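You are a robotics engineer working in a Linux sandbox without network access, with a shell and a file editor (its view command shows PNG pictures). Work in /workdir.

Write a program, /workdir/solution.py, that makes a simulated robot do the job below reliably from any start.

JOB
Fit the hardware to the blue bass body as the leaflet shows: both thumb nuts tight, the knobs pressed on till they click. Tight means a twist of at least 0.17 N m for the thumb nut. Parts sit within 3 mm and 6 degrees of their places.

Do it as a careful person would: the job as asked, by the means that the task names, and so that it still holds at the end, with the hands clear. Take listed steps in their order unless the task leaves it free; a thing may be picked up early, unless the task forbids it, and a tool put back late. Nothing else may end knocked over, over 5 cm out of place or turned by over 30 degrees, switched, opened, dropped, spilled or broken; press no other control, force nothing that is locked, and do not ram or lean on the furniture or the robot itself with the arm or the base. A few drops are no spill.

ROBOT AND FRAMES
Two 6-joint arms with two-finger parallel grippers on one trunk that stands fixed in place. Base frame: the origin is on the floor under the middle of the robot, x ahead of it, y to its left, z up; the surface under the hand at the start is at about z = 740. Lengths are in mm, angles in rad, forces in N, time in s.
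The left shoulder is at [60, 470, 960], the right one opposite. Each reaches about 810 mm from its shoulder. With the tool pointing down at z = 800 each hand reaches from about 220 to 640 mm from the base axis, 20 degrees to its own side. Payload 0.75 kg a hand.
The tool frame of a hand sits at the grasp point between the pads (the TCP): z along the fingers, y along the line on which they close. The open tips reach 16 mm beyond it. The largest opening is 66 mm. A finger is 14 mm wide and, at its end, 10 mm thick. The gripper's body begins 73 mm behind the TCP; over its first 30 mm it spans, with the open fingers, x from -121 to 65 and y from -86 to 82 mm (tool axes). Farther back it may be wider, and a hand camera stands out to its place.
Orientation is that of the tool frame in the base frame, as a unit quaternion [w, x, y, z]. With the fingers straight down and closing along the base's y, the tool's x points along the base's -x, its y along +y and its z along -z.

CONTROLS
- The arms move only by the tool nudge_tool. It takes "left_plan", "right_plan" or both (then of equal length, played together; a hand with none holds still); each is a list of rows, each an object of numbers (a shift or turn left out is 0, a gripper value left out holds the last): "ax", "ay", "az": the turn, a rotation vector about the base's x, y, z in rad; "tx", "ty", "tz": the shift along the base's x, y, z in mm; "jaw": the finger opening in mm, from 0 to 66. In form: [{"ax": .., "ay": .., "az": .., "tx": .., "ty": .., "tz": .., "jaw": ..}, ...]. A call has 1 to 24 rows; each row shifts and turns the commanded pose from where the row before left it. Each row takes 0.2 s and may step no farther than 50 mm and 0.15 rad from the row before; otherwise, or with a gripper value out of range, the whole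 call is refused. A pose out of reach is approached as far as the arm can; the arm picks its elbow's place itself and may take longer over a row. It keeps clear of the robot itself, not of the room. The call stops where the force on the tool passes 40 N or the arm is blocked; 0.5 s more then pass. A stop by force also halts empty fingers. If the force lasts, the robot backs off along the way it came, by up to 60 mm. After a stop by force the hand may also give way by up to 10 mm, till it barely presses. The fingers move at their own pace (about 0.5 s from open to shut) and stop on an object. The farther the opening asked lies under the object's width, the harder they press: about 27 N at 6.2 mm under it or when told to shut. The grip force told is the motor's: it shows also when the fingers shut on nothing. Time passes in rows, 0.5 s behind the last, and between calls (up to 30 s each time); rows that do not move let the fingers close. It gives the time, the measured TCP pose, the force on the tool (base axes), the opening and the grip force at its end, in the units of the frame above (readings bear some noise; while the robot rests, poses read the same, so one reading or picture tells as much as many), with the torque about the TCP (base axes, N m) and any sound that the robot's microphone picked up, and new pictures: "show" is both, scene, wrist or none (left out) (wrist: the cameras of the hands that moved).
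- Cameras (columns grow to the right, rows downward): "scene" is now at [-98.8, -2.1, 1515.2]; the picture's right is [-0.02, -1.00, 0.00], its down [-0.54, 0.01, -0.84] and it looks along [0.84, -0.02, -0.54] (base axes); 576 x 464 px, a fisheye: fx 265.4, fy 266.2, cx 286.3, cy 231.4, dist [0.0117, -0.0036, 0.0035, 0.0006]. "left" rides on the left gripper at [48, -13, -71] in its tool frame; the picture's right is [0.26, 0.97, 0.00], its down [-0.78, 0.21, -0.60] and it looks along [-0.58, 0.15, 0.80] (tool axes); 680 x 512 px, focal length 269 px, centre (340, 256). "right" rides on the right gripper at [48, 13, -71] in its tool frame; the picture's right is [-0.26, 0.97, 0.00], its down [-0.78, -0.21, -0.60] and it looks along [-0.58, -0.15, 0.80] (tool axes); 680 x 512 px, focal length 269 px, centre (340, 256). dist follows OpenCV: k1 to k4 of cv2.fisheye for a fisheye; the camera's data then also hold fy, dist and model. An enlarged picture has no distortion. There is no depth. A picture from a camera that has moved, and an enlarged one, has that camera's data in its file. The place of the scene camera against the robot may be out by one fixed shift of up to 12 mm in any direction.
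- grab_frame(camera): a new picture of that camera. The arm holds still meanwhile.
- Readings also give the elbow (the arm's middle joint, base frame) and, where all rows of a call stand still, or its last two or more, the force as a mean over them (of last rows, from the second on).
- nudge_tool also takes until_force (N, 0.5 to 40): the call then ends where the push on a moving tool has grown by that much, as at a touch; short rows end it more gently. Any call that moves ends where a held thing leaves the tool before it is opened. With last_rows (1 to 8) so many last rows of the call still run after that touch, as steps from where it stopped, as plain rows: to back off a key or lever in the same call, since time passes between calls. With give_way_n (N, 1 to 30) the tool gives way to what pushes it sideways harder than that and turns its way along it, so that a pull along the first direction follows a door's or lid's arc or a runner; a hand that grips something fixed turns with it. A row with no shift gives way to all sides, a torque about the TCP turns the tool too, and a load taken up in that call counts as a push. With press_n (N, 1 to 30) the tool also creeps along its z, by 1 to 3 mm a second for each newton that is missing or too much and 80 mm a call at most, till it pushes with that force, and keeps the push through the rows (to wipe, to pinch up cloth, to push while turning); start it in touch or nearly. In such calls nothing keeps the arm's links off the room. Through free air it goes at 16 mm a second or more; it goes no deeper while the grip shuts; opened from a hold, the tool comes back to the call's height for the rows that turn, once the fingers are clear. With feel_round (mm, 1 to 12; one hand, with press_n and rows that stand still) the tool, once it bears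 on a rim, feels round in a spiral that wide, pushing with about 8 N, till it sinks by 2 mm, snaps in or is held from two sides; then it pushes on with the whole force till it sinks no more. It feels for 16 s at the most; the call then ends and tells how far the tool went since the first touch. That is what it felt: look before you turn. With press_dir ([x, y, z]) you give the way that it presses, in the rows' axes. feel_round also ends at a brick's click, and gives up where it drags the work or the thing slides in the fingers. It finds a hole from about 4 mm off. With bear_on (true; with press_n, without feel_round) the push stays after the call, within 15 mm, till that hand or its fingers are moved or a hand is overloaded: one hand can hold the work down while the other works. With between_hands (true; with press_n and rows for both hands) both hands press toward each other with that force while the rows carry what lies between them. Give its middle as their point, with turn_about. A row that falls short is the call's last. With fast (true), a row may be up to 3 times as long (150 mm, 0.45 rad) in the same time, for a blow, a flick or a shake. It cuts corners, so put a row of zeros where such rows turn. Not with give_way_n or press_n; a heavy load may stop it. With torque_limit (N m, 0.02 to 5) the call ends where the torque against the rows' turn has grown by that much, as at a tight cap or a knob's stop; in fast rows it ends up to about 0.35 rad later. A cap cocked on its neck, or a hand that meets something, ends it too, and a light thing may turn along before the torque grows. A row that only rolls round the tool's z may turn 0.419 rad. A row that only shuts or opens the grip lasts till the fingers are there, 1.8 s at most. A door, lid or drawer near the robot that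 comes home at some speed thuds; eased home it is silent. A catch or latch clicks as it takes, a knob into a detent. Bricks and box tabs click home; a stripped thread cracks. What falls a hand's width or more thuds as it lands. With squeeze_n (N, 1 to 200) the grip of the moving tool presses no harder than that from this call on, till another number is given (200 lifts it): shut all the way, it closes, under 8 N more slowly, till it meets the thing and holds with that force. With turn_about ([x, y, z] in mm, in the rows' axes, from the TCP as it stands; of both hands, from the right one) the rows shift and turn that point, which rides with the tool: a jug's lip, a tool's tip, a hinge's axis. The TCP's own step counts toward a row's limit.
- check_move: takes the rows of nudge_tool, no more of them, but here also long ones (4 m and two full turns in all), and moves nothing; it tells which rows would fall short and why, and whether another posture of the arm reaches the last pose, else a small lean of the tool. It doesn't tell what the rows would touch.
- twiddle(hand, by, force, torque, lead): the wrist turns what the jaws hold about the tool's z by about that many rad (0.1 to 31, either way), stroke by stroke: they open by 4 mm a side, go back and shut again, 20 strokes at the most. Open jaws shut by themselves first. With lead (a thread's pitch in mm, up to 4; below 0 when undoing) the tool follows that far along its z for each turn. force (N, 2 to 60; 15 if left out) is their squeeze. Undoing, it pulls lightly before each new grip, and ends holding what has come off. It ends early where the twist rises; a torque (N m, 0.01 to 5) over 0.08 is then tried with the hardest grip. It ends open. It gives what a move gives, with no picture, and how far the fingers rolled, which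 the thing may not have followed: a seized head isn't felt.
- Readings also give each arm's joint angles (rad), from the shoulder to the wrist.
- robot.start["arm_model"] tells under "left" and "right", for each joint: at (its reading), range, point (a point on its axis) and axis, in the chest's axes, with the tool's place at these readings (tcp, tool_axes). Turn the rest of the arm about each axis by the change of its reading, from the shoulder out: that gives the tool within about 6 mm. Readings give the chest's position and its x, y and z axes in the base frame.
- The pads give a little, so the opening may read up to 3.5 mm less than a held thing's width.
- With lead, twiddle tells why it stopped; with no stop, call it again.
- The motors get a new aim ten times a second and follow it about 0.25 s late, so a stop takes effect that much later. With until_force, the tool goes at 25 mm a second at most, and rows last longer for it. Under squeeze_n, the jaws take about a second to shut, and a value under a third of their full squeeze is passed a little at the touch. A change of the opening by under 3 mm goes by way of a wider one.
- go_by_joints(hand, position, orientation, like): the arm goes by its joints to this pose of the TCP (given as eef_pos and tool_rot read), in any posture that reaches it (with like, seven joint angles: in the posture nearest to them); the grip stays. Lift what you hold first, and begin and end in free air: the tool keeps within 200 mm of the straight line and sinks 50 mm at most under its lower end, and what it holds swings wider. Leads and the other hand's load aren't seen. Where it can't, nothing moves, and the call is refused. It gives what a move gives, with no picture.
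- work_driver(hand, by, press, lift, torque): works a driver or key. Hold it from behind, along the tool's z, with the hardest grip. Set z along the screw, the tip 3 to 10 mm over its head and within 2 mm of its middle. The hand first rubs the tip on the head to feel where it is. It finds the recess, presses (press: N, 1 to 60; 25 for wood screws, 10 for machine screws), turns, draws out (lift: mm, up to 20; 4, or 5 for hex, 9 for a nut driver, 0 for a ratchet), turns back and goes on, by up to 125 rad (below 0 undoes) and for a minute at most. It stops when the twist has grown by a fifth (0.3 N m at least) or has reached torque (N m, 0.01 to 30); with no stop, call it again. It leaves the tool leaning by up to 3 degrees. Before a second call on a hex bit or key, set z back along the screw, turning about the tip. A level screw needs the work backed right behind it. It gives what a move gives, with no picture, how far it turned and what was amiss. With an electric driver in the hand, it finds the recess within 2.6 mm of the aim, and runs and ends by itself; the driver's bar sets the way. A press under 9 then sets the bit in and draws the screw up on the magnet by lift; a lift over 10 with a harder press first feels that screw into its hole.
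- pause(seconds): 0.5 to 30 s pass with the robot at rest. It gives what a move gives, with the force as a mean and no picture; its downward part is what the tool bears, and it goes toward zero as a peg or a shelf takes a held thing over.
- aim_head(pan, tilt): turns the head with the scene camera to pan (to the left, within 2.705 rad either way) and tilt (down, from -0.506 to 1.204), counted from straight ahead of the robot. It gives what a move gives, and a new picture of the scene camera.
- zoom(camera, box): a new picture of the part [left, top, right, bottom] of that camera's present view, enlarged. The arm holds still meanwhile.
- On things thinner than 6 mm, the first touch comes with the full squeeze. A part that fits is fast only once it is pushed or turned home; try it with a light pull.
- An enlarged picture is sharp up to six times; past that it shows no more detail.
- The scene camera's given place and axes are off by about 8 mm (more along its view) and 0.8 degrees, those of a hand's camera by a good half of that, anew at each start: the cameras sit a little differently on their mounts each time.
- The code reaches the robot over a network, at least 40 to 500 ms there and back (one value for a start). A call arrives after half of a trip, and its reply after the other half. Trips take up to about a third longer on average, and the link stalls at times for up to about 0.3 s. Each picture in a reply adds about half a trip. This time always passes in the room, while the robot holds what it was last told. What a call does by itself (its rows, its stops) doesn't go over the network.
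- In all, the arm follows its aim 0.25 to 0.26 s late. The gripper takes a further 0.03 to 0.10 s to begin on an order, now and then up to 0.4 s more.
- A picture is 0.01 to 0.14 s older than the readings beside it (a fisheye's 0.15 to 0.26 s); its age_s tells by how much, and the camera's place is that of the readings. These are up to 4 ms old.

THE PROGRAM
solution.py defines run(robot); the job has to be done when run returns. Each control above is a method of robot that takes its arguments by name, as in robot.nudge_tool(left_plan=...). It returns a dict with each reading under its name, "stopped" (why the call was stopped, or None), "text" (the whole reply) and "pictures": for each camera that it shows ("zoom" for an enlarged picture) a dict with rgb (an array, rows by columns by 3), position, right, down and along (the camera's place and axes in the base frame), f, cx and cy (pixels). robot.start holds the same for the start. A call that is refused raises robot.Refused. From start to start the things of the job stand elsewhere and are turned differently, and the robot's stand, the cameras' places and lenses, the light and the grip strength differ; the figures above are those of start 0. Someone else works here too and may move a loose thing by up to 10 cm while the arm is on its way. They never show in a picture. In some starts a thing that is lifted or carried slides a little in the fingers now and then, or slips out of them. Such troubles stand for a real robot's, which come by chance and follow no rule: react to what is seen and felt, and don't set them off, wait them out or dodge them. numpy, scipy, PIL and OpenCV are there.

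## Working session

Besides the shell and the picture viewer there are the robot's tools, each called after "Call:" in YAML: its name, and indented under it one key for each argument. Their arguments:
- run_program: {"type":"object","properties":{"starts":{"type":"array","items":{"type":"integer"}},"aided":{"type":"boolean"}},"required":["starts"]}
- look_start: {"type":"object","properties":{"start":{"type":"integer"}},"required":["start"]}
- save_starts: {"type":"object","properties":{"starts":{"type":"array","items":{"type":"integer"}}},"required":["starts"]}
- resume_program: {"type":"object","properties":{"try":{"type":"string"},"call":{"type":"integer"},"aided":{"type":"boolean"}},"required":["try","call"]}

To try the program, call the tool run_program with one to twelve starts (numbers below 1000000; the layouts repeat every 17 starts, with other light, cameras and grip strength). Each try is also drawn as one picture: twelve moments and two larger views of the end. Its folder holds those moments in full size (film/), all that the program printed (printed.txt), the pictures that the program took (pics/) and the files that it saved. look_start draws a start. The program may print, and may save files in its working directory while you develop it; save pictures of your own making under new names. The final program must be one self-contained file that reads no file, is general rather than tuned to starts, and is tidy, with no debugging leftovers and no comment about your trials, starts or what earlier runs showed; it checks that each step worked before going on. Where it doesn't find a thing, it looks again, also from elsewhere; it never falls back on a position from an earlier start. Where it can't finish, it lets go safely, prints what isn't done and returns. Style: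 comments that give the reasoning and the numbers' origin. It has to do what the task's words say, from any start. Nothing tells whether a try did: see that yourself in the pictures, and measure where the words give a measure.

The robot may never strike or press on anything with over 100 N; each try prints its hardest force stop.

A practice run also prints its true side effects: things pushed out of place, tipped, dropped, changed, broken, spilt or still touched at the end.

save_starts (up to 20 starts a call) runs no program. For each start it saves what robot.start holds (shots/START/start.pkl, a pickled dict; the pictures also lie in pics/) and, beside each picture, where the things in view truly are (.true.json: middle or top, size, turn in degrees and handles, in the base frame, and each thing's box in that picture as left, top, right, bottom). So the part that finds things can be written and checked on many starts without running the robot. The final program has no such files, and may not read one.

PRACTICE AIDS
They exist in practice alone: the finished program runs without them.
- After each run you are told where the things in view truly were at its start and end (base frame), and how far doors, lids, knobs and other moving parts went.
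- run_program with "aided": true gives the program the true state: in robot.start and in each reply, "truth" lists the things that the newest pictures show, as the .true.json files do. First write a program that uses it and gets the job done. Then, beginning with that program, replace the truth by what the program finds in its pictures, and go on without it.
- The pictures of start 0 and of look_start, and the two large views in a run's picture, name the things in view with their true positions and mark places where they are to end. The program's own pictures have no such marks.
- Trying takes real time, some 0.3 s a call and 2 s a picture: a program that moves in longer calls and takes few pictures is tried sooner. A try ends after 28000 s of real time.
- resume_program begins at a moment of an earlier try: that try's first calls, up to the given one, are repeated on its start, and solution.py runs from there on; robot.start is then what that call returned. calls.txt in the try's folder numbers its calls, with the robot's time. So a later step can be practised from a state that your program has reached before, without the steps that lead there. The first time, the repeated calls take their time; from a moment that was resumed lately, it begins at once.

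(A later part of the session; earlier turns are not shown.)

```bash
cd /workdir; for d in runs/018_start*; do echo == $d; grep "finger\|lacking\|real\|Trouble\|Error" $d/notes.txt | cut -c1-60 | tr '\n' ' '; echo; grep " body " $d/notes.txt | awk '{printf "%s ", $5}'; echo; done; grep inspect runs/018_start3[46]/notes.txt | cut -d: -f2- | cut -c1-200
```

```text
== runs/018_start34
[36] finger 0.99 [-2.46  0.49 -0.96 -0.85 -0.15 -0.02] [40] finger 0.88 [ 0.17 -0.05 -0.31 -0.1   0.14 -0.13] [43] finger 1.0 [ 0.06 -0.02 -0.36 -0.21 -0.02 -0.15] [54] finger 0.98 [ 2.7  -4.04  6.42  0.57  0.52  0.28] [58] finger 0.86 [ 0.19  0.04 -0.36 -0.13  0.24 -0.04] [61] finger 0.9 [ 0.28  0.09 -0.46 -0.01  0.29 -0.02] [102] lacking ['knob'] [102] real 267 s 
-300. 1.0 0.85 1.0 1.0 1.0 1.0 0.98 1.0 1.0 1.0 1.0 1.0 
== runs/018_start35
[36] finger 0.98 [-6.98 -4.    1.14  0.24 -0.23 -0.16] [40] finger 1.0 [ 0.37  0.07 -0.57 -0.04  0.19 -0.13] [55] finger 0.97 [ 0.19 -1.45  2.17 -0.42 -0.22  0.37] [59] finger 0.65 [-0.11  0.02  0.29  0.05  0.27  0.04] [63] finger 1.0 [-0.17 -0.04  0.23  0.06  0.25  0.01] [97] lacking ['thumb nut', 'battery', 'knob'] [97] real 267 s 
-215. 1.0 0.99 1.0 1.0 1.0 1.0 0.98 1.0 1.0 1.0 1.0 1.0 
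== runs/018_start36
[36] finger 0.91 [-1.43  0.22  0.81 -0.04  0.13 -0.18] [40] finger 0.96 [ 0.2   0.07 -0.32 -0.24  0.07 -0.08] [55] finger 0.97 [ 1.66  0.14 -0.83  0.19  0.28 -0.08] [59] finger 0.71 [ 0.1  -0.04 -0.13 -0.03  0.23 -0.03] [62] finger 0.59 [ 0.03  0.04 -0.01 -0.05  0.16 -0.07] [65] finger 0.91 [ 0.08  0.07 -0.07  0.02  0.24 -0.01] [105] lacking ['thumb nut'] [105] real 280 s 
-210. 1.0 1.0 1.0 1.0 1.0 1.0 0.99 1.0 1.0 1.0 1.0 1.0 
== runs/018_start38
[36] finger 0.9 [ 2.45 -4.53 -4.6  -0.06  0.34 -0.11] [40] finger 0.99 [ 0.37  0.12 -0.72  0.21  0.1   0.01] [55] finger 0.98 [-3.76 -2.79 -1.08  0.44  0.02  0.23] [59] finger 0.79 [ 0.16 -0.04 -0.21  0.11  0.19 -0.01] [62] finger 0.95 [ 0.12 -0.05 -0.19  0.2   0.15  0.01] [104] lacking ['thumb nut', 'knob'] [104] real 266 s 
-205. 1.0 1.0 1.0 1.0 1.0 1.0 0.99 1.0 1.0 1.0 1.0 1.0 
== runs/018_start39
[36] finger 1.0 [ 1.11  2.48 -0.28 -0.38 -0.02 -0.05] [40] finger 0.93 [ 0.13 -0.06 -0.3  -0.08  0.02  0.01] [55] finger 0.97 [-6.16  3.91  3.08  0.34 -0.14  0.09] [59] finger 0.86 [ 0.56 -0.06 -0.91  0.17 -0.01  0.13] [62] finger 0.97 [ 0.51 -0.05 -0.87  0.11  0.05  0.08] [101] lacking ['thumb nut'] [101] real 268 s 
-215. 1.0 0.95 1.0 1.0 1.0 1.0 0.99 1.0 1.0 1.0 1.0 1.0 
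== runs/018_start40
[36] finger 0.95 [ 1.55  1.28 -0.27  0.09  0.12 -0.62] [40] finger 0.98 [ 0.42  0.13 -0.82 -0.29  0.26 -0.12] [55] finger 0.97 [ 1.25  4.58  1.85 -0.19  0.08 -0.35] [59] finger 1.0 [-0.27  0.21  0.75  0.28  0.18  0.13] [96] lacking ['thumb nut', 'saddle', 'knob'] [96] real 257 s 
-215. 1.0 1.0 1.0 1.0 1.0 1.0 0.98 1.0 1.0 1.0 1.0 1.0 
== runs/018_start41
[36] finger 1.0 [-0.9   1.42  2.89 -0.08  0.5  -0.02] [40] finger 0.96 [-0.43 -0.14  0.96 -0.19  0.26 -0.03] [55] finger 0.99 [-0.31  1.41 -1.74  0.13  0.53  0.13] [59] finger 0.63 [ 0.01  0.    0.15  0.05  0.3  -0.02] [62] finger 0.65 [-0.02  0.1   0.2   0.1   0.4   0.03] [65] finger 0.95 [-0.01  0.08  0.18  0.22  0.41  0.06] [106] lacking ['battery', 'knob'] [106] real 300 s 
-220. 1.0 1.0 1.0 1.0 1.0 1.0 0.99 1.0 1.0 1.0 1.0 1.0 
== runs/018_start42
[36] finger 0.98 [ 4.41 -3.09  0.46  0.47  0.12  0.07] [40] finger 1.0 [-0.27 -0.11  0.76 -0.33  0.5  -0.08] [55] finger 0.98 [-1.06 -1.8  -0.14 -0.02 -0.16 -0.15] [59] finger 0.71 [-0.11  0.09  0.46  0.14  0.09 -0.  ] [62] finger 0.61 [-0.15 -0.04  0.36 -0.01  0.08 -0.24] [65] finger 0.97 [-0.18 -0.01  0.44  0.12  0.05 -0.05] [104] lacking ['knob'] [104] real 294 s 
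-220. 1.0 1.0 1.0 1.0 1.0 1.0 0.99 1.0 1.0 1.0 0.99 1.0 
== runs/018_start54
[36] finger 0.99 [ 4.51  1.54 -1.84  0.02  0.32 -0.04] [40] finger 0.88 [ 0.36  0.12 -0.82 -0.2   0.15  0.02] [43] finger 1.0 [ 0.32  0.13 -0.84 -0.19  0.15  0.05] [55] finger 0.97 [-1.19  4.89  3.94 -0.13  0.24 -0.33] [59] finger 0.89 [ 0.52 -0.03 -0.92  0.44  0.07  0.16] [62] finger 0.96 [ 0.56 -0.03 -0.91  0.24  0.13  0.1 ] [98] lacking ['saddle', 'knob'] [98] real 263 s 
-204.87 1.0 1.0 1.0 1.0 1.0 1.0 0.98 1.0 1.0 1.0 1.0 1.0 
[70] inspect thumb nut right 0.5 {'thumb nut': 0.81, 'saddle': 0.25, 'battery': 0.15, 'knob': 0.42} 77 [ 323.93 -627.9   737.89    0.21   -0.55   90.  ]
[73] inspect control plate right 0.5 {'bridge': 0.31, 'control plate': 1.0} 247 [ 528.76 -611.28  738.99    0.14    1.89   98.12]
[75] inspect bridge right 0.4 {'bridge': 0.84} 315 [ 372.05 -516.7   739.17    0.05   -1.1     1.16]
[77] inspect battery right 0.5 {'thumb nut': 0.21, 'saddle': 0.46, 'thumb rest': 0.19, 'battery': 0.8, 'knob': 0.22} 94 [ 689.59 -517.02  737.08   -0.55    0.42  -81.15]
[79] inspect thumb nut right 0.2 {'thumb nut': 0.62, 'saddle': 0.27, 'knob': 0.36} 59 [ 272.37 -488.69  739.36   -0.53    0.02   90.  ]
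[81] inspect knob right 0.7 {'saddle': 0.52, 'knob': 0.85} 80 [ 645.43 -203.57  740.34    0.31    0.18 -180.  ]
[83] inspect saddle right 0.6 {'saddle': 0.95, 'knob': 0.44} 113 [ 641.17 -138.09  739.4     0.41    0.83   98.36]
[85] inspect saddle right 0.5 {'saddle': 0.86, 'knob': 0.26} 101 [545.94  57.06 740.16   0.22   0.62 136.56]
[88] inspect pickup left 0.3 {'pickup': 1.0, 'thumb rest': 0.44} 221 [316.54 103.61 739.36  -0.06  -0.43 170.82]
[90] inspect thumb rest left 0.5 {'saddle': 0.4, 'thumb rest': 1.0, 'knob': 0.12} 138 [609.72 118.78 739.44  -0.86  -0.39  68.87]
[92] inspect pickup left 0.3 {'pickup': 1.0} 217 [428.6  118.53 739.43  -0.09  -0.33 161.21]
[94] inspect saddle left 0.4 {'saddle': 0.95, 'knob': 0.28} 108 [ 522.83  162.29  739.56    0.24    0.61 -164.94]
[96] inspect saddle left 0.3 {'saddle': 0.98, 'knob': 0.18} 115 [407.41 212.87 739.68   0.22   0.61  88.49]
[99] inspect knob right 1.4 {'knob': 0.05} 5 [ 694.31 -726.4   741.84    0.01    0.08 -180.  ]
[102] inspect knob right 1.8 {'knob': 0.08} 7 [446.43 -60.05 739.36   0.02  -0.   174.29]
[74] inspect control plate right 0.4 {'bridge': 0.33, 'control plate': 0.96} 233 [ 638.9  -552.43  738.71   -0.12   -3.47  168.88]
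[76] inspect knob right 0.6 {'thumb nut': 0.17, 'saddle': 0.23, 'knob': 0.81} 70 [ 416.96 -504.67  739.02   -0.33    0.18   90.  ]
[79] inspect battery right 0.3 {'thumb nut': 0.29, 'saddle': 0.46, 'thumb rest': 0.32, 'battery': 0.76, 'knob': 0.23} 88 [ 296.91 -494.12  739.54    0.04    0.31 -174.12]
[81] inspect thumb nut right 0.2 {'thumb nut': 0.64, 'saddle': 0.29, 'knob': 0.29} 61 [ 528.81 -463.04  739.2    -0.07    0.04   90.  ]
[83] inspect knob right 0.4 {'thumb nut': 0.17, 'saddle': 0.21, 'knob': 0.78} 67 [ 611.07 -444.72  738.45    0.14    0.32 -180.  ]
[85] inspect bridge right 0.2 {'bridge': 0.81} 296 [ 341.87 -417.32  739.69   -0.24   -1.15    0.12]
[87] inspect knob right 0.6 {'thumb nut': 0.2, 'saddle': 0.22, 'knob': 0.76} 65 [ 507.13 -393.56  739.33    0.17   -0.32   90.  ]
[90] inspect pickup left 0.7 {'pickup': 1.0} 222 [328.48 151.93 739.56   0.02  -0.44 178.09]
[92] inspect saddle left 0.6 {'thumb nut': 0.22, 'saddle': 0.93} 104 [257.31 182.36 739.05  -0.15   0.2  112.34]
[94] inspect thumb rest left 0.3 {'thumb nut': 0.09, 'saddle': 0.36, 'thumb rest': 0.99} 135 [495.34 200.2  739.48  -0.61  -0.32  84.49]
[96] inspect pickup left 0.3 {'pickup': 1.0} 217 [380.72 249.29 739.63   0.15  -0.16 151.62]
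[98] inspect saddle left 0.3 {'thumb nut': 0.18, 'saddle': 0.97} 111 [ 525.56  266.9   739.36    0.32    0.45 -179.93]
[100] inspect saddle left 0.4 {'thumb nut': 0.19, 'saddle': 0.88} 100 [ 571.34  302.53  739.09    0.06    0.59 -165.59]
[102] inspect saddle left 0.3 {'thumb nut': 0.22, 'saddle': 1.0} 109 [439.57 352.32 739.14  -0.59  -0.3  -88.96]
[105] inspect thumb nut left 2.4 {'thumb nut': 0.22} 20 [ 515.93  406.3   737.67    0.04    0.05 -180.  ]
```

```bash
cd /workdir && ls && wc -l src/* dev/*.py && cat build.py
```

```text
build.py
dev
mont.py
pics
runs
shots
solution.py
src
start0
truth_all.json
    90 src/10_geometry.py
   290 src/20_edges.py
   131 src/30_things.py
   171 src/40_arm.py
    65 src/50_calibration.py
   182 src/55_bench.py
   110 src/60_rig.py
   133 src/70_plan.py
   229 src/80_job.py
   125 src/85_fit.py
    84 dev/ba_body.py
   100 dev/ba_finger.py
    68 dev/devwrap.py
    40 dev/errfit.py
    52 dev/explore.py
    33 dev/kin0.py
    77 dev/lib.py
    48 dev/pfit.py
  1489 dev/sol.py
     5 dev/t0.py
    11 dev/t1.py
    11 dev/t10.py
    16 dev/t11.py
     9 dev/t12.py
     6 dev/t13.py
    10 dev/t14.py
    23 dev/t15.py
    21 dev/t16.py
    10 dev/t17.py
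    25 dev/t18.py
     6 dev/t2.py
     9 dev/t20.py
    22 dev/t21.py
    12 dev/t22.py
    31 dev/t23.py
    47 dev/t24.py
    11 dev/t25.py
    10 dev/t26.py
    34 dev/t27.py
    15 dev/t3.py
    26 dev/t4.py
    16 dev/t5.py
    29 dev/t6.py
    22 dev/t7.py
    14 dev/t8.py
     9 dev/t9.py
    32 dev/t_cal.py
    27 dev/util.py
    45 dev/x1.py
    15 dev/x2.py
    32 dev/x3.py
    46 dev/x4.py
    17 dev/x5.py
    29 dev/x6.py
    22 dev/x7.py
    18 dev/x8.py
     3 dev/x9.py
    71 dev/xlib.py
  4334 total
"python3 build.py -> final solution.py (lines ending in #dev are dropped); python3 build.py dev [files] -> development build"
import sys,glob
def source(dev=False):
    s=''.join(open(f).read() for f in sorted(glob.glob('/workdir/src/*.py')))
    return s if dev else ''.join(l for l in s.splitlines(True) if not l.rstrip().endswith('#dev'))
def devsource(files=()):
    return source(True).rstrip()+'\n\n\n'+open('/workdir/dev/devwrap.py').read()+'\n'+''.join(open(f).read() for f in files)
if __name__=='__main__':
    s=devsource(sys.argv[2:]) if len(sys.argv)>1 else source().rstrip()+'\n'
    open('/workdir/solution.py','w').write(s); compile(s,'solution.py','exec'); print(len(s.splitlines()),'lines')
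```

```bash
cd /workdir && cat src/00* src/10_geometry* src/20_edges* 2>/dev/null
```

```text
import cv2
import numpy as np
from scipy import ndimage


# ---------------------------------------------------------------------------
# Rigid motions. A pose is a 4x4 matrix, a twist is (shift, rotation vector).
# ---------------------------------------------------------------------------

def rotation(vector):
    return cv2.Rodrigues(np.asarray(vector, float))[0]


def rotation_vector(matrix):
    return cv2.Rodrigues(np.ascontiguousarray(matrix, float))[0].ravel()


def pose(position=(0, 0, 0), axes=np.eye(3)):
    T = np.eye(4)
    T[:3, :3] = axes
    T[:3, 3] = position
    return T


def flat_pose(x=0.0, y=0.0, z=0.0, yaw=0.0):
    return pose((x, y, z), rotation((0, 0, yaw)))


def from_twist(twist):
    return pose(twist[:3], rotation(twist[3:]))


def to_twist(T):
    return np.r_[T[:3, 3], rotation_vector(T[:3, :3])]


def inverse(T):
    return pose(-T[:3, :3].T @ T[:3, 3], T[:3, :3].T)


def apply(T, points):
    return np.asarray(points, float) @ T[:3, :3].T + T[:3, 3]


def raised(T, height):
    return flat_pose(z=height) @ T


def adjoint(T):
    """Takes a small twist from the frame of T to the frame that T is given in."""
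    R = T[:3, :3]
    return np.block([[R, np.cross(T[:3, 3], R.T).T], [np.zeros((3, 3)), R]])


def yaw_of(T):
    return np.arctan2(T[1, 0], T[0, 0])


def tilt_of(T):
    """Angle in degrees between the z axis of T and the vertical."""
    return np.degrees(np.arccos(np.clip(T[2, 2], -1, 1)))


def wrap(angle, period=2 * np.pi):
    return (angle + period / 2) % period - period / 2


def unit(v):
    return v / (np.linalg.norm(v, axis=-1, keepdims=True) + 1e-12)


def spread(mm, degrees):
    """Covariance of a twist from standard deviations of its shift and its turn."""
    return np.diag(np.r_[np.broadcast_to(mm, 3), np.radians(np.broadcast_to(degrees, 3))] ** 2.0)


def quaternion_axes(quaternion):
    w, *v = unit(np.asarray(quaternion, float))
    return rotation(unit(np.array(v)) * 2 * np.arctan2(np.linalg.norm(v), w))


def tool_axes(yaw, tilt=0.0):
    """Fingers down, the hand's camera behind them as seen along `yaw`; a positive tilt
    swings the fingertips ahead about the closing line, which stays level."""
    return rotation((0, 0, yaw)) @ rotation((0, -tilt, 0)) @ np.diag([-1.0, 1, -1])


def corners(xs, ys, zs):
    return np.array([(x, y, z) for x in xs for y in ys for z in zs], float)


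# ---------------------------------------------------------------------------
# Pictures, and fitting the edges of a known shape to them
# ---------------------------------------------------------------------------

# Signed edge detectors: weights on the steps of log red, green and blue from the
# outside of an outline to its inside. ANY takes a step of whatever colour.
ANY = (0.0, 0.0, 0.0)
DARKER = (-0.58, -0.58, -0.58)
LIGHTER = (0.58, 0.58, 0.58)
WARMER = (0.7, 0.0, -0.7)


def picture_pose(picture):
    axes = np.stack([picture["right"], picture["down"], picture["along"]], 1)
    u, _, vt = np.linalg.svd(axes)
    return pose(picture["position"], u @ vt)


class View:
    """An undistorted picture, the pose of its camera and the pixels that are not hidden."""

    def __init__(self, picture, camera):
        self.rgb = np.ascontiguousarray(picture["rgb"])
        self.f = float(picture["f"])
        self.centre = np.array([picture["cx"], picture["cy"]], float)
        self.camera = camera
        self.smooth = cv2.GaussianBlur(self.rgb.astype(np.float32), (0, 0), 0.7)
        self.open = np.zeros(self.rgb.shape[:2], np.uint8)
        self.open[2:-2, 2:-2] = 1

    def project(self, points):
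        """Pixel coordinates (whole numbers at the pixels' middles) and depths."""
        local = apply(inverse(self.camera), points)
        depth = local[..., 2]
        return self.centre - 0.5 + self.f * local[..., :2] / np.maximum(depth, 1)[..., None], depth

    def on_level(self, pixels, z):
        """Where the rays through these pixels meet the level z."""
        plane = (np.asarray(pixels, float) - self.centre + 0.5) / self.f
        rays = np.concatenate([plane, np.ones_like(plane[..., :1])], -1) @ self.camera[:3, :3].T
        eye = self.camera[:3, 3]
        return eye + rays * ((z - eye[2]) / np.minimum(rays[..., 2], -1e-3))[..., None]

    def cover(self, image, points, margin=0):
        """Clears in `image` what the convex hull of the points covers."""
        pixels, depth = self.project(points)
        if (depth > 1).sum() >= 3:
            hull = cv2.convexHull(np.clip(pixels[depth > 1], -2e4, 2e4).round().astype(np.int32))
            cv2.fillConvexPoly(image, hull, 0)
            if margin >= 1:
                cv2.polylines(image, [hull], True, 0, int(2 * margin))

    def hide(self, points, margin=0):
        self.cover(self.open, points, margin)

    def shows(self, points):
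        pixels, depth = self.project(points)
        return (depth > 1) & (sample(self.open, pixels, cv2.INTER_NEAREST) > 0)


def sample(image, pixels, how=cv2.INTER_LINEAR):
    """Values of the image at pixels of any array shape; zero outside."""
    flat = np.clip(pixels, -1e4, 1e4).astype(np.float32).reshape(-1, 2)
    if not len(flat):
        return np.zeros(pixels.shape[:-1] + image.shape[2:], image.dtype)
    grid = np.pad(flat, ((0, -len(flat) % 256), (0, 0))).reshape(-1, 256, 2)
    values = cv2.remap(image, grid, None, how).reshape((-1,) + image.shape[2:])
    return values[:len(flat)].reshape(pixels.shape[:-1] + image.shape[2:])


def segment(a, b, inward, detector=ANY, step=1.5):
    """Edge samples along a straight line: rows of point, direction, inward, detector."""
    a, b = np.array(a, float), np.array(b, float)
    count = max(2, round(np.linalg.norm(b - a) / step))
    points = a + (np.arange(count)[:, None] + 0.5) / count * (b - a)
    return np.c_[points, np.tile(np.r_[unit(b - a), inward, detector], (count, 1))]


def rectangle(x, y, z, length, width, detector=ANY, step=1.5):
    """Edge samples round a level rectangle, its very corners left out."""
    a, b, rows = length / 2, width / 2, []
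    for s in (-1, 1):
        rows.append(segment((x + s * a, y - b + 0.5, z), (x + s * a, y + b - 0.5, z), (-s, 0, 0), detector, step))
        rows.append(segment((x - a + 0.5, y + s * b, z), (x + a - 0.5, y + s * b, z), (0, -s, 0), detector, step))
    return np.vstack(rows)


def ring(x, y, z, radius, count=24):
    angle = np.arange(count) * 2 * np.pi / count
    return np.c_[x + radius * np.cos(angle), y + radius * np.sin(angle), np.full(count, float(z))]


def circle(x, y, z, radius, detector=ANY, count=16):
    points = ring(x, y, z, radius, count)
    inward = unit([x, y, z] - points)
    return np.c_[points, np.cross(inward, (0, 0, 1)), inward, np.tile(detector, (count, 1))]


def moved(T, rows):
    """Edge samples taken from the frame of T to the frame that T is given in."""
    R = T[:3, :3].T
    return np.c_[apply(T, rows[:, :3]), rows[:, 3:6] @ R, rows[:, 6:9] @ R, rows[:, 9:]]


def turned(profile, x=0.0, y=0.0, count=48):
    """Vertices of a convex solid of revolution from (radius, z) pairs."""
    return np.vstack([ring(x, y, z, radius, count) for radius, z in profile])


def block(xs, ys, zs, rounding=0.0):
    """Vertices of a box whose edges are rounded."""
    if not rounding:
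        return corners(xs, ys, zs)
    inner = corners(*[(low + rounding, high - rounding) for low, high in (xs, ys, zs)])
    ball = unit(corners((0, 0.4, 1), (0, 0.4, 1), (0, 0.4, 1))[1:])
    return np.vstack([c + rounding * ball * np.sign(c - inner.mean(0)) for c in inner])


class Shape:
    """Convex pieces, which give the outline from any side, and marks on faces that look up.
    Screens are pieces that only hide; what lies under the floor is sunk out of sight."""

    def __init__(self, pieces=(), marks=(), step=1.5, screens=(), floor=-np.inf):
        self.pieces = list(pieces)
        self.marks = np.vstack(marks) if len(marks) else np.zeros((0, 12))
        self.step = step
        self.screens = list(screens)
        self.floor = floor
        self.points = np.vstack(self.pieces + [self.marks[:, :3]])

    def edges(self, view, T):
        """The edge samples that the view can show with the shape at T."""
        eye = apply(inverse(T), view.camera[:3, 3])
        pixels = [view.project(apply(T, piece))[0].astype(np.float32) for piece in self.pieces + self.screens]
        orders = [cv2.convexHull(p, returnPoints=False).ravel() for p in pixels]
        hulls = [p[order] for p, order in zip(pixels, orders)]
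        rows = [self.marks[self.marks[:, 2] < eye[2]] if self.pieces else self.marks]
        for k, piece in enumerate(self.pieces + self.screens):
            # Only a piece that stands above a mark can hide it.
            marks = rows[0]
            covered = within(hulls[k], view.project(apply(T, marks[:, :3]))[0], 2)
            rows[0] = marks[~(covered & (marks[:, 2] < piece[:, 2].max() - 1))]
        for k, piece in enumerate(self.pieces):
            outline = self.outline(piece[orders[k]], piece.mean(0), eye)
            for other in hulls[:k] + hulls[k + 1:]:
                outline = outline[~within(other, view.project(apply(T, outline[:, :3]))[0], 2)]
            rows.append(outline)
        rows = np.vstack(rows)
        return rows[view.shows(apply(T, rows[:, :3])) & (rows[:, 2] > self.floor)]

    def outline(self, loop, middle, eye):
        sides = np.roll(loop, -1, 0) - loop
        sight = unit(loop - eye)
        lengths = np.linalg.norm(np.cross(sides, sight), axis=1) + 1e-9
        ends = np.cumsum(lengths)
        along = np.arange(self.step / 2, ends[-1], self.step)
        k = np.searchsorted(ends, along)
        points = loop[k] + sides[k] * (1 - (ends[k] - along) / lengths[k])[:, None]
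        inward = unit(np.cross(sides[k], sight[k]))
        inward *= np.sign(((middle - points) * inward).sum(1))[:, None]
        return np.c_[points, unit(sides[k]), inward, np.zeros_like(points)]


def within(hull, pixels, margin):
    """Which pixels lie in a convex polygon or within the margin of it."""
    sides = unit(np.roll(hull, -1, 0) - hull)
    outward = np.c_[sides[:, 1], -sides[:, 0]]
    outward *= np.sign(((hull - hull.mean(0)) * outward).sum())
    return (pixels @ outward.T - (hull * outward).sum(1) < margin).all(1)


class Profiles:
    """Colour profiles across the expected edges, and how each edge moves with the pose."""

    def __init__(self, views, shape, T, cov):
        parts = [self.lay_out(view, shape.edges(view, T), T) for view in views]
        self.rows, self.pixels, self.normals, self.J = (np.concatenate(column) for column in zip(*parts))
        self.view_of = np.concatenate([np.full(len(part[0]), k) for k, part in enumerate(parts)])
        self.count = len(self.rows)
        if not self.count:
            return
        self.sigma = np.sqrt(np.einsum("ij,jk,ik->i", self.J, cov, self.J))
        self.reach = int(np.clip(3.2 * np.percentile(self.sigma, 90) + 4, 6, 220))
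        offsets = np.arange(-self.reach, self.reach + 1.0)
        colours, shown = [], []
        for view, (_, pixels, normals, _) in zip(views, parts):
            line = pixels[:, None] + offsets[:, None] * normals[:, None]
            aside = 1.2 * normals[:, None, ::-1] * (1, -1)
            colours.append(sum(sample(view.smooth, line + k * aside) for k in (-1, 0, 1)) / 3)
            shown.append(sample(view.open, line, cv2.INTER_NEAREST))
        self.colours = np.concatenate(colours)
        # Steps of the logarithm count alike in light and shade; the 12 grey levels
        # keep the grain of the darkest parts from counting as edges.
        steps = np.gradient(np.log(self.colours + 12), axis=1)
        detector = self.rows[:, 9:]
        signed = np.einsum("isc,ic->is", steps, detector)
        strength = np.where(detector.any(1)[:, None], np.maximum(signed, 0), np.linalg.norm(steps, axis=2))
        self.strength = strength * ndimage.minimum_filter1d(np.concatenate(shown), 3, axis=1)

    @staticmethod
    def lay_out(view, rows, T):
        points = rows[:, :3]

        def shift(direction):
            return (view.project(apply(T, points + 0.01 * direction))[0] - pixels) / 0.01

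        pixels = view.project(apply(T, points))[0]
        normals = unit(shift(rows[:, 3:6]))[:, ::-1] * (1, -1)
        normals *= np.where((shift(rows[:, 6:9]) * normals).sum(1) < 0, -1, 1)[:, None]
        by_shift = np.stack([(shift(axis) * normals).sum(1) for axis in np.eye(3)], 1)
        return rows, pixels, normals, np.c_[by_shift, np.cross(points, by_shift)]

    def search(self, cov, rng):
        """The twist within the covariance that lays most samples on edges: a swarm of
        guesses, thinned and drawn tighter as the edges are sharpened."""
        response = (self.strength / (self.strength + 0.08)).astype(np.float32)
        root = np.linalg.cholesky(cov)
        pick = np.arange(0, self.count, max(1, self.count // 160))
        response, moves = response[pick], (self.J[pick] @ root).astype(np.float32)
        swarm = 1.3 * rng.standard_normal((3000, 6)).astype(np.float32)
        scale = 0.3
        while True:
            blur = scale * np.median(self.sigma)
            widened = ndimage.maximum_filter1d(response, 2 * int(blur / 2) + 1, axis=1)
            widened = np.pad(ndimage.gaussian_filter1d(widened, max(0.5, blur / 2), axis=1), ((0, 0), (1, 1)))
            index = np.clip(np.rint(swarm @ moves.T) + self.reach + 1, 0, 2 * self.reach + 2).astype(np.intp)
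            score = widened[np.arange(len(pick)), index].mean(1) - 0.002 * (swarm ** 2).sum(1)
            swarm = swarm[np.argsort(-score)[:50]]
            if blur < 0.6:
                return root @ swarm[0]
            swarm = np.repeat(swarm, 24, 0) + scale * rng.standard_normal((1200, 6)).astype(np.float32)
            scale *= 0.65

    def nearest_edges(self, window):
        """Offset in pixels to the best edge near each sample, and whether there is one."""
        offsets = np.arange(-self.reach, self.reach + 1.0)
        strength, rows = self.strength, np.arange(self.count)
        peaks = strength * (strength >= ndimage.maximum_filter1d(strength, 3, axis=1))
        worth = peaks / (peaks + 0.15) * np.exp(-0.5 * (offsets / window) ** 2)
        k = worth[:, 3:-3].argmax(1) + 3
        # The logarithm draws an edge toward its dark side, so its place is taken from the
        # plain colours: it lies where they have gone half of their way.
        local = self.colours[rows[:, None], k[:, None] + np.arange(-3, 4)]
        steps = np.diff(local, axis=1)
        way = unit(local[:, 5] - local[:, 1])
        weight = np.maximum(np.einsum("isc,ic->is", steps, way), 0) ** 2 + 1e-9
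        found = offsets[k] + weight @ (np.arange(6) - 2.5) / weight.sum(1)
        return found, peaks[rows, k] > 0.035


class Fit:
    """Pose of a shape that best explains the edges in some views, given a guess and its
    covariance (a twist in the shape's frame). `support` is the share of the visible edge
    samples that found an edge; `information` and `pull` are the normal equations."""

    PIXEL_NOISE = 0.8  # generous, as the errors along one edge are not independent

    def __init__(self, views, shape, guess, cov):
        self.T, self.cov, self.support, self.count = guess, cov, 0.0, 0
        rng = np.random.default_rng(0)
        for share in (1.0, 0.06):
            profiles = Profiles(views, shape, self.T, share * cov)
            if profiles.count < 12:
                return
            if np.median(profiles.sigma) > 1.0:
                self.T = self.T @ from_twist(profiles.search(share * cov, rng))
        prior = np.linalg.inv(cov)
        for window in (2.5, 1.8, 1.4, 1.2):
            profiles = Profiles(views, shape, self.T, 0 * cov)
            if profiles.count < 12:
                return
            offsets, found = profiles.nearest_edges(window)
            J, step = profiles.J, np.zeros(6)
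            astray = to_twist(inverse(guess) @ self.T)
            for _ in range(4):
                misfit = offsets - J @ step
                weight = found / (1 + (misfit / (0.5 * window)) ** 2) ** 2 / self.PIXEL_NOISE ** 2
                self.information = (J.T * weight) @ J
                step = np.linalg.solve(self.information + prior, J.T @ (weight * offsets) - prior @ astray)
            self.T = self.T @ from_twist(step)
        misfit = offsets - J @ step
        self.pull = J.T @ (weight * misfit)
        self.cov = np.linalg.inv(self.information + prior)
        self.profiles, self.misfit = profiles, misfit
        self.matched = found & (abs(misfit) < 1.3)
        self.support, self.count = self.matched.mean(), int(self.matched.sum())
        astray += step
        self.surprise = np.sqrt(astray @ prior @ astray)
```

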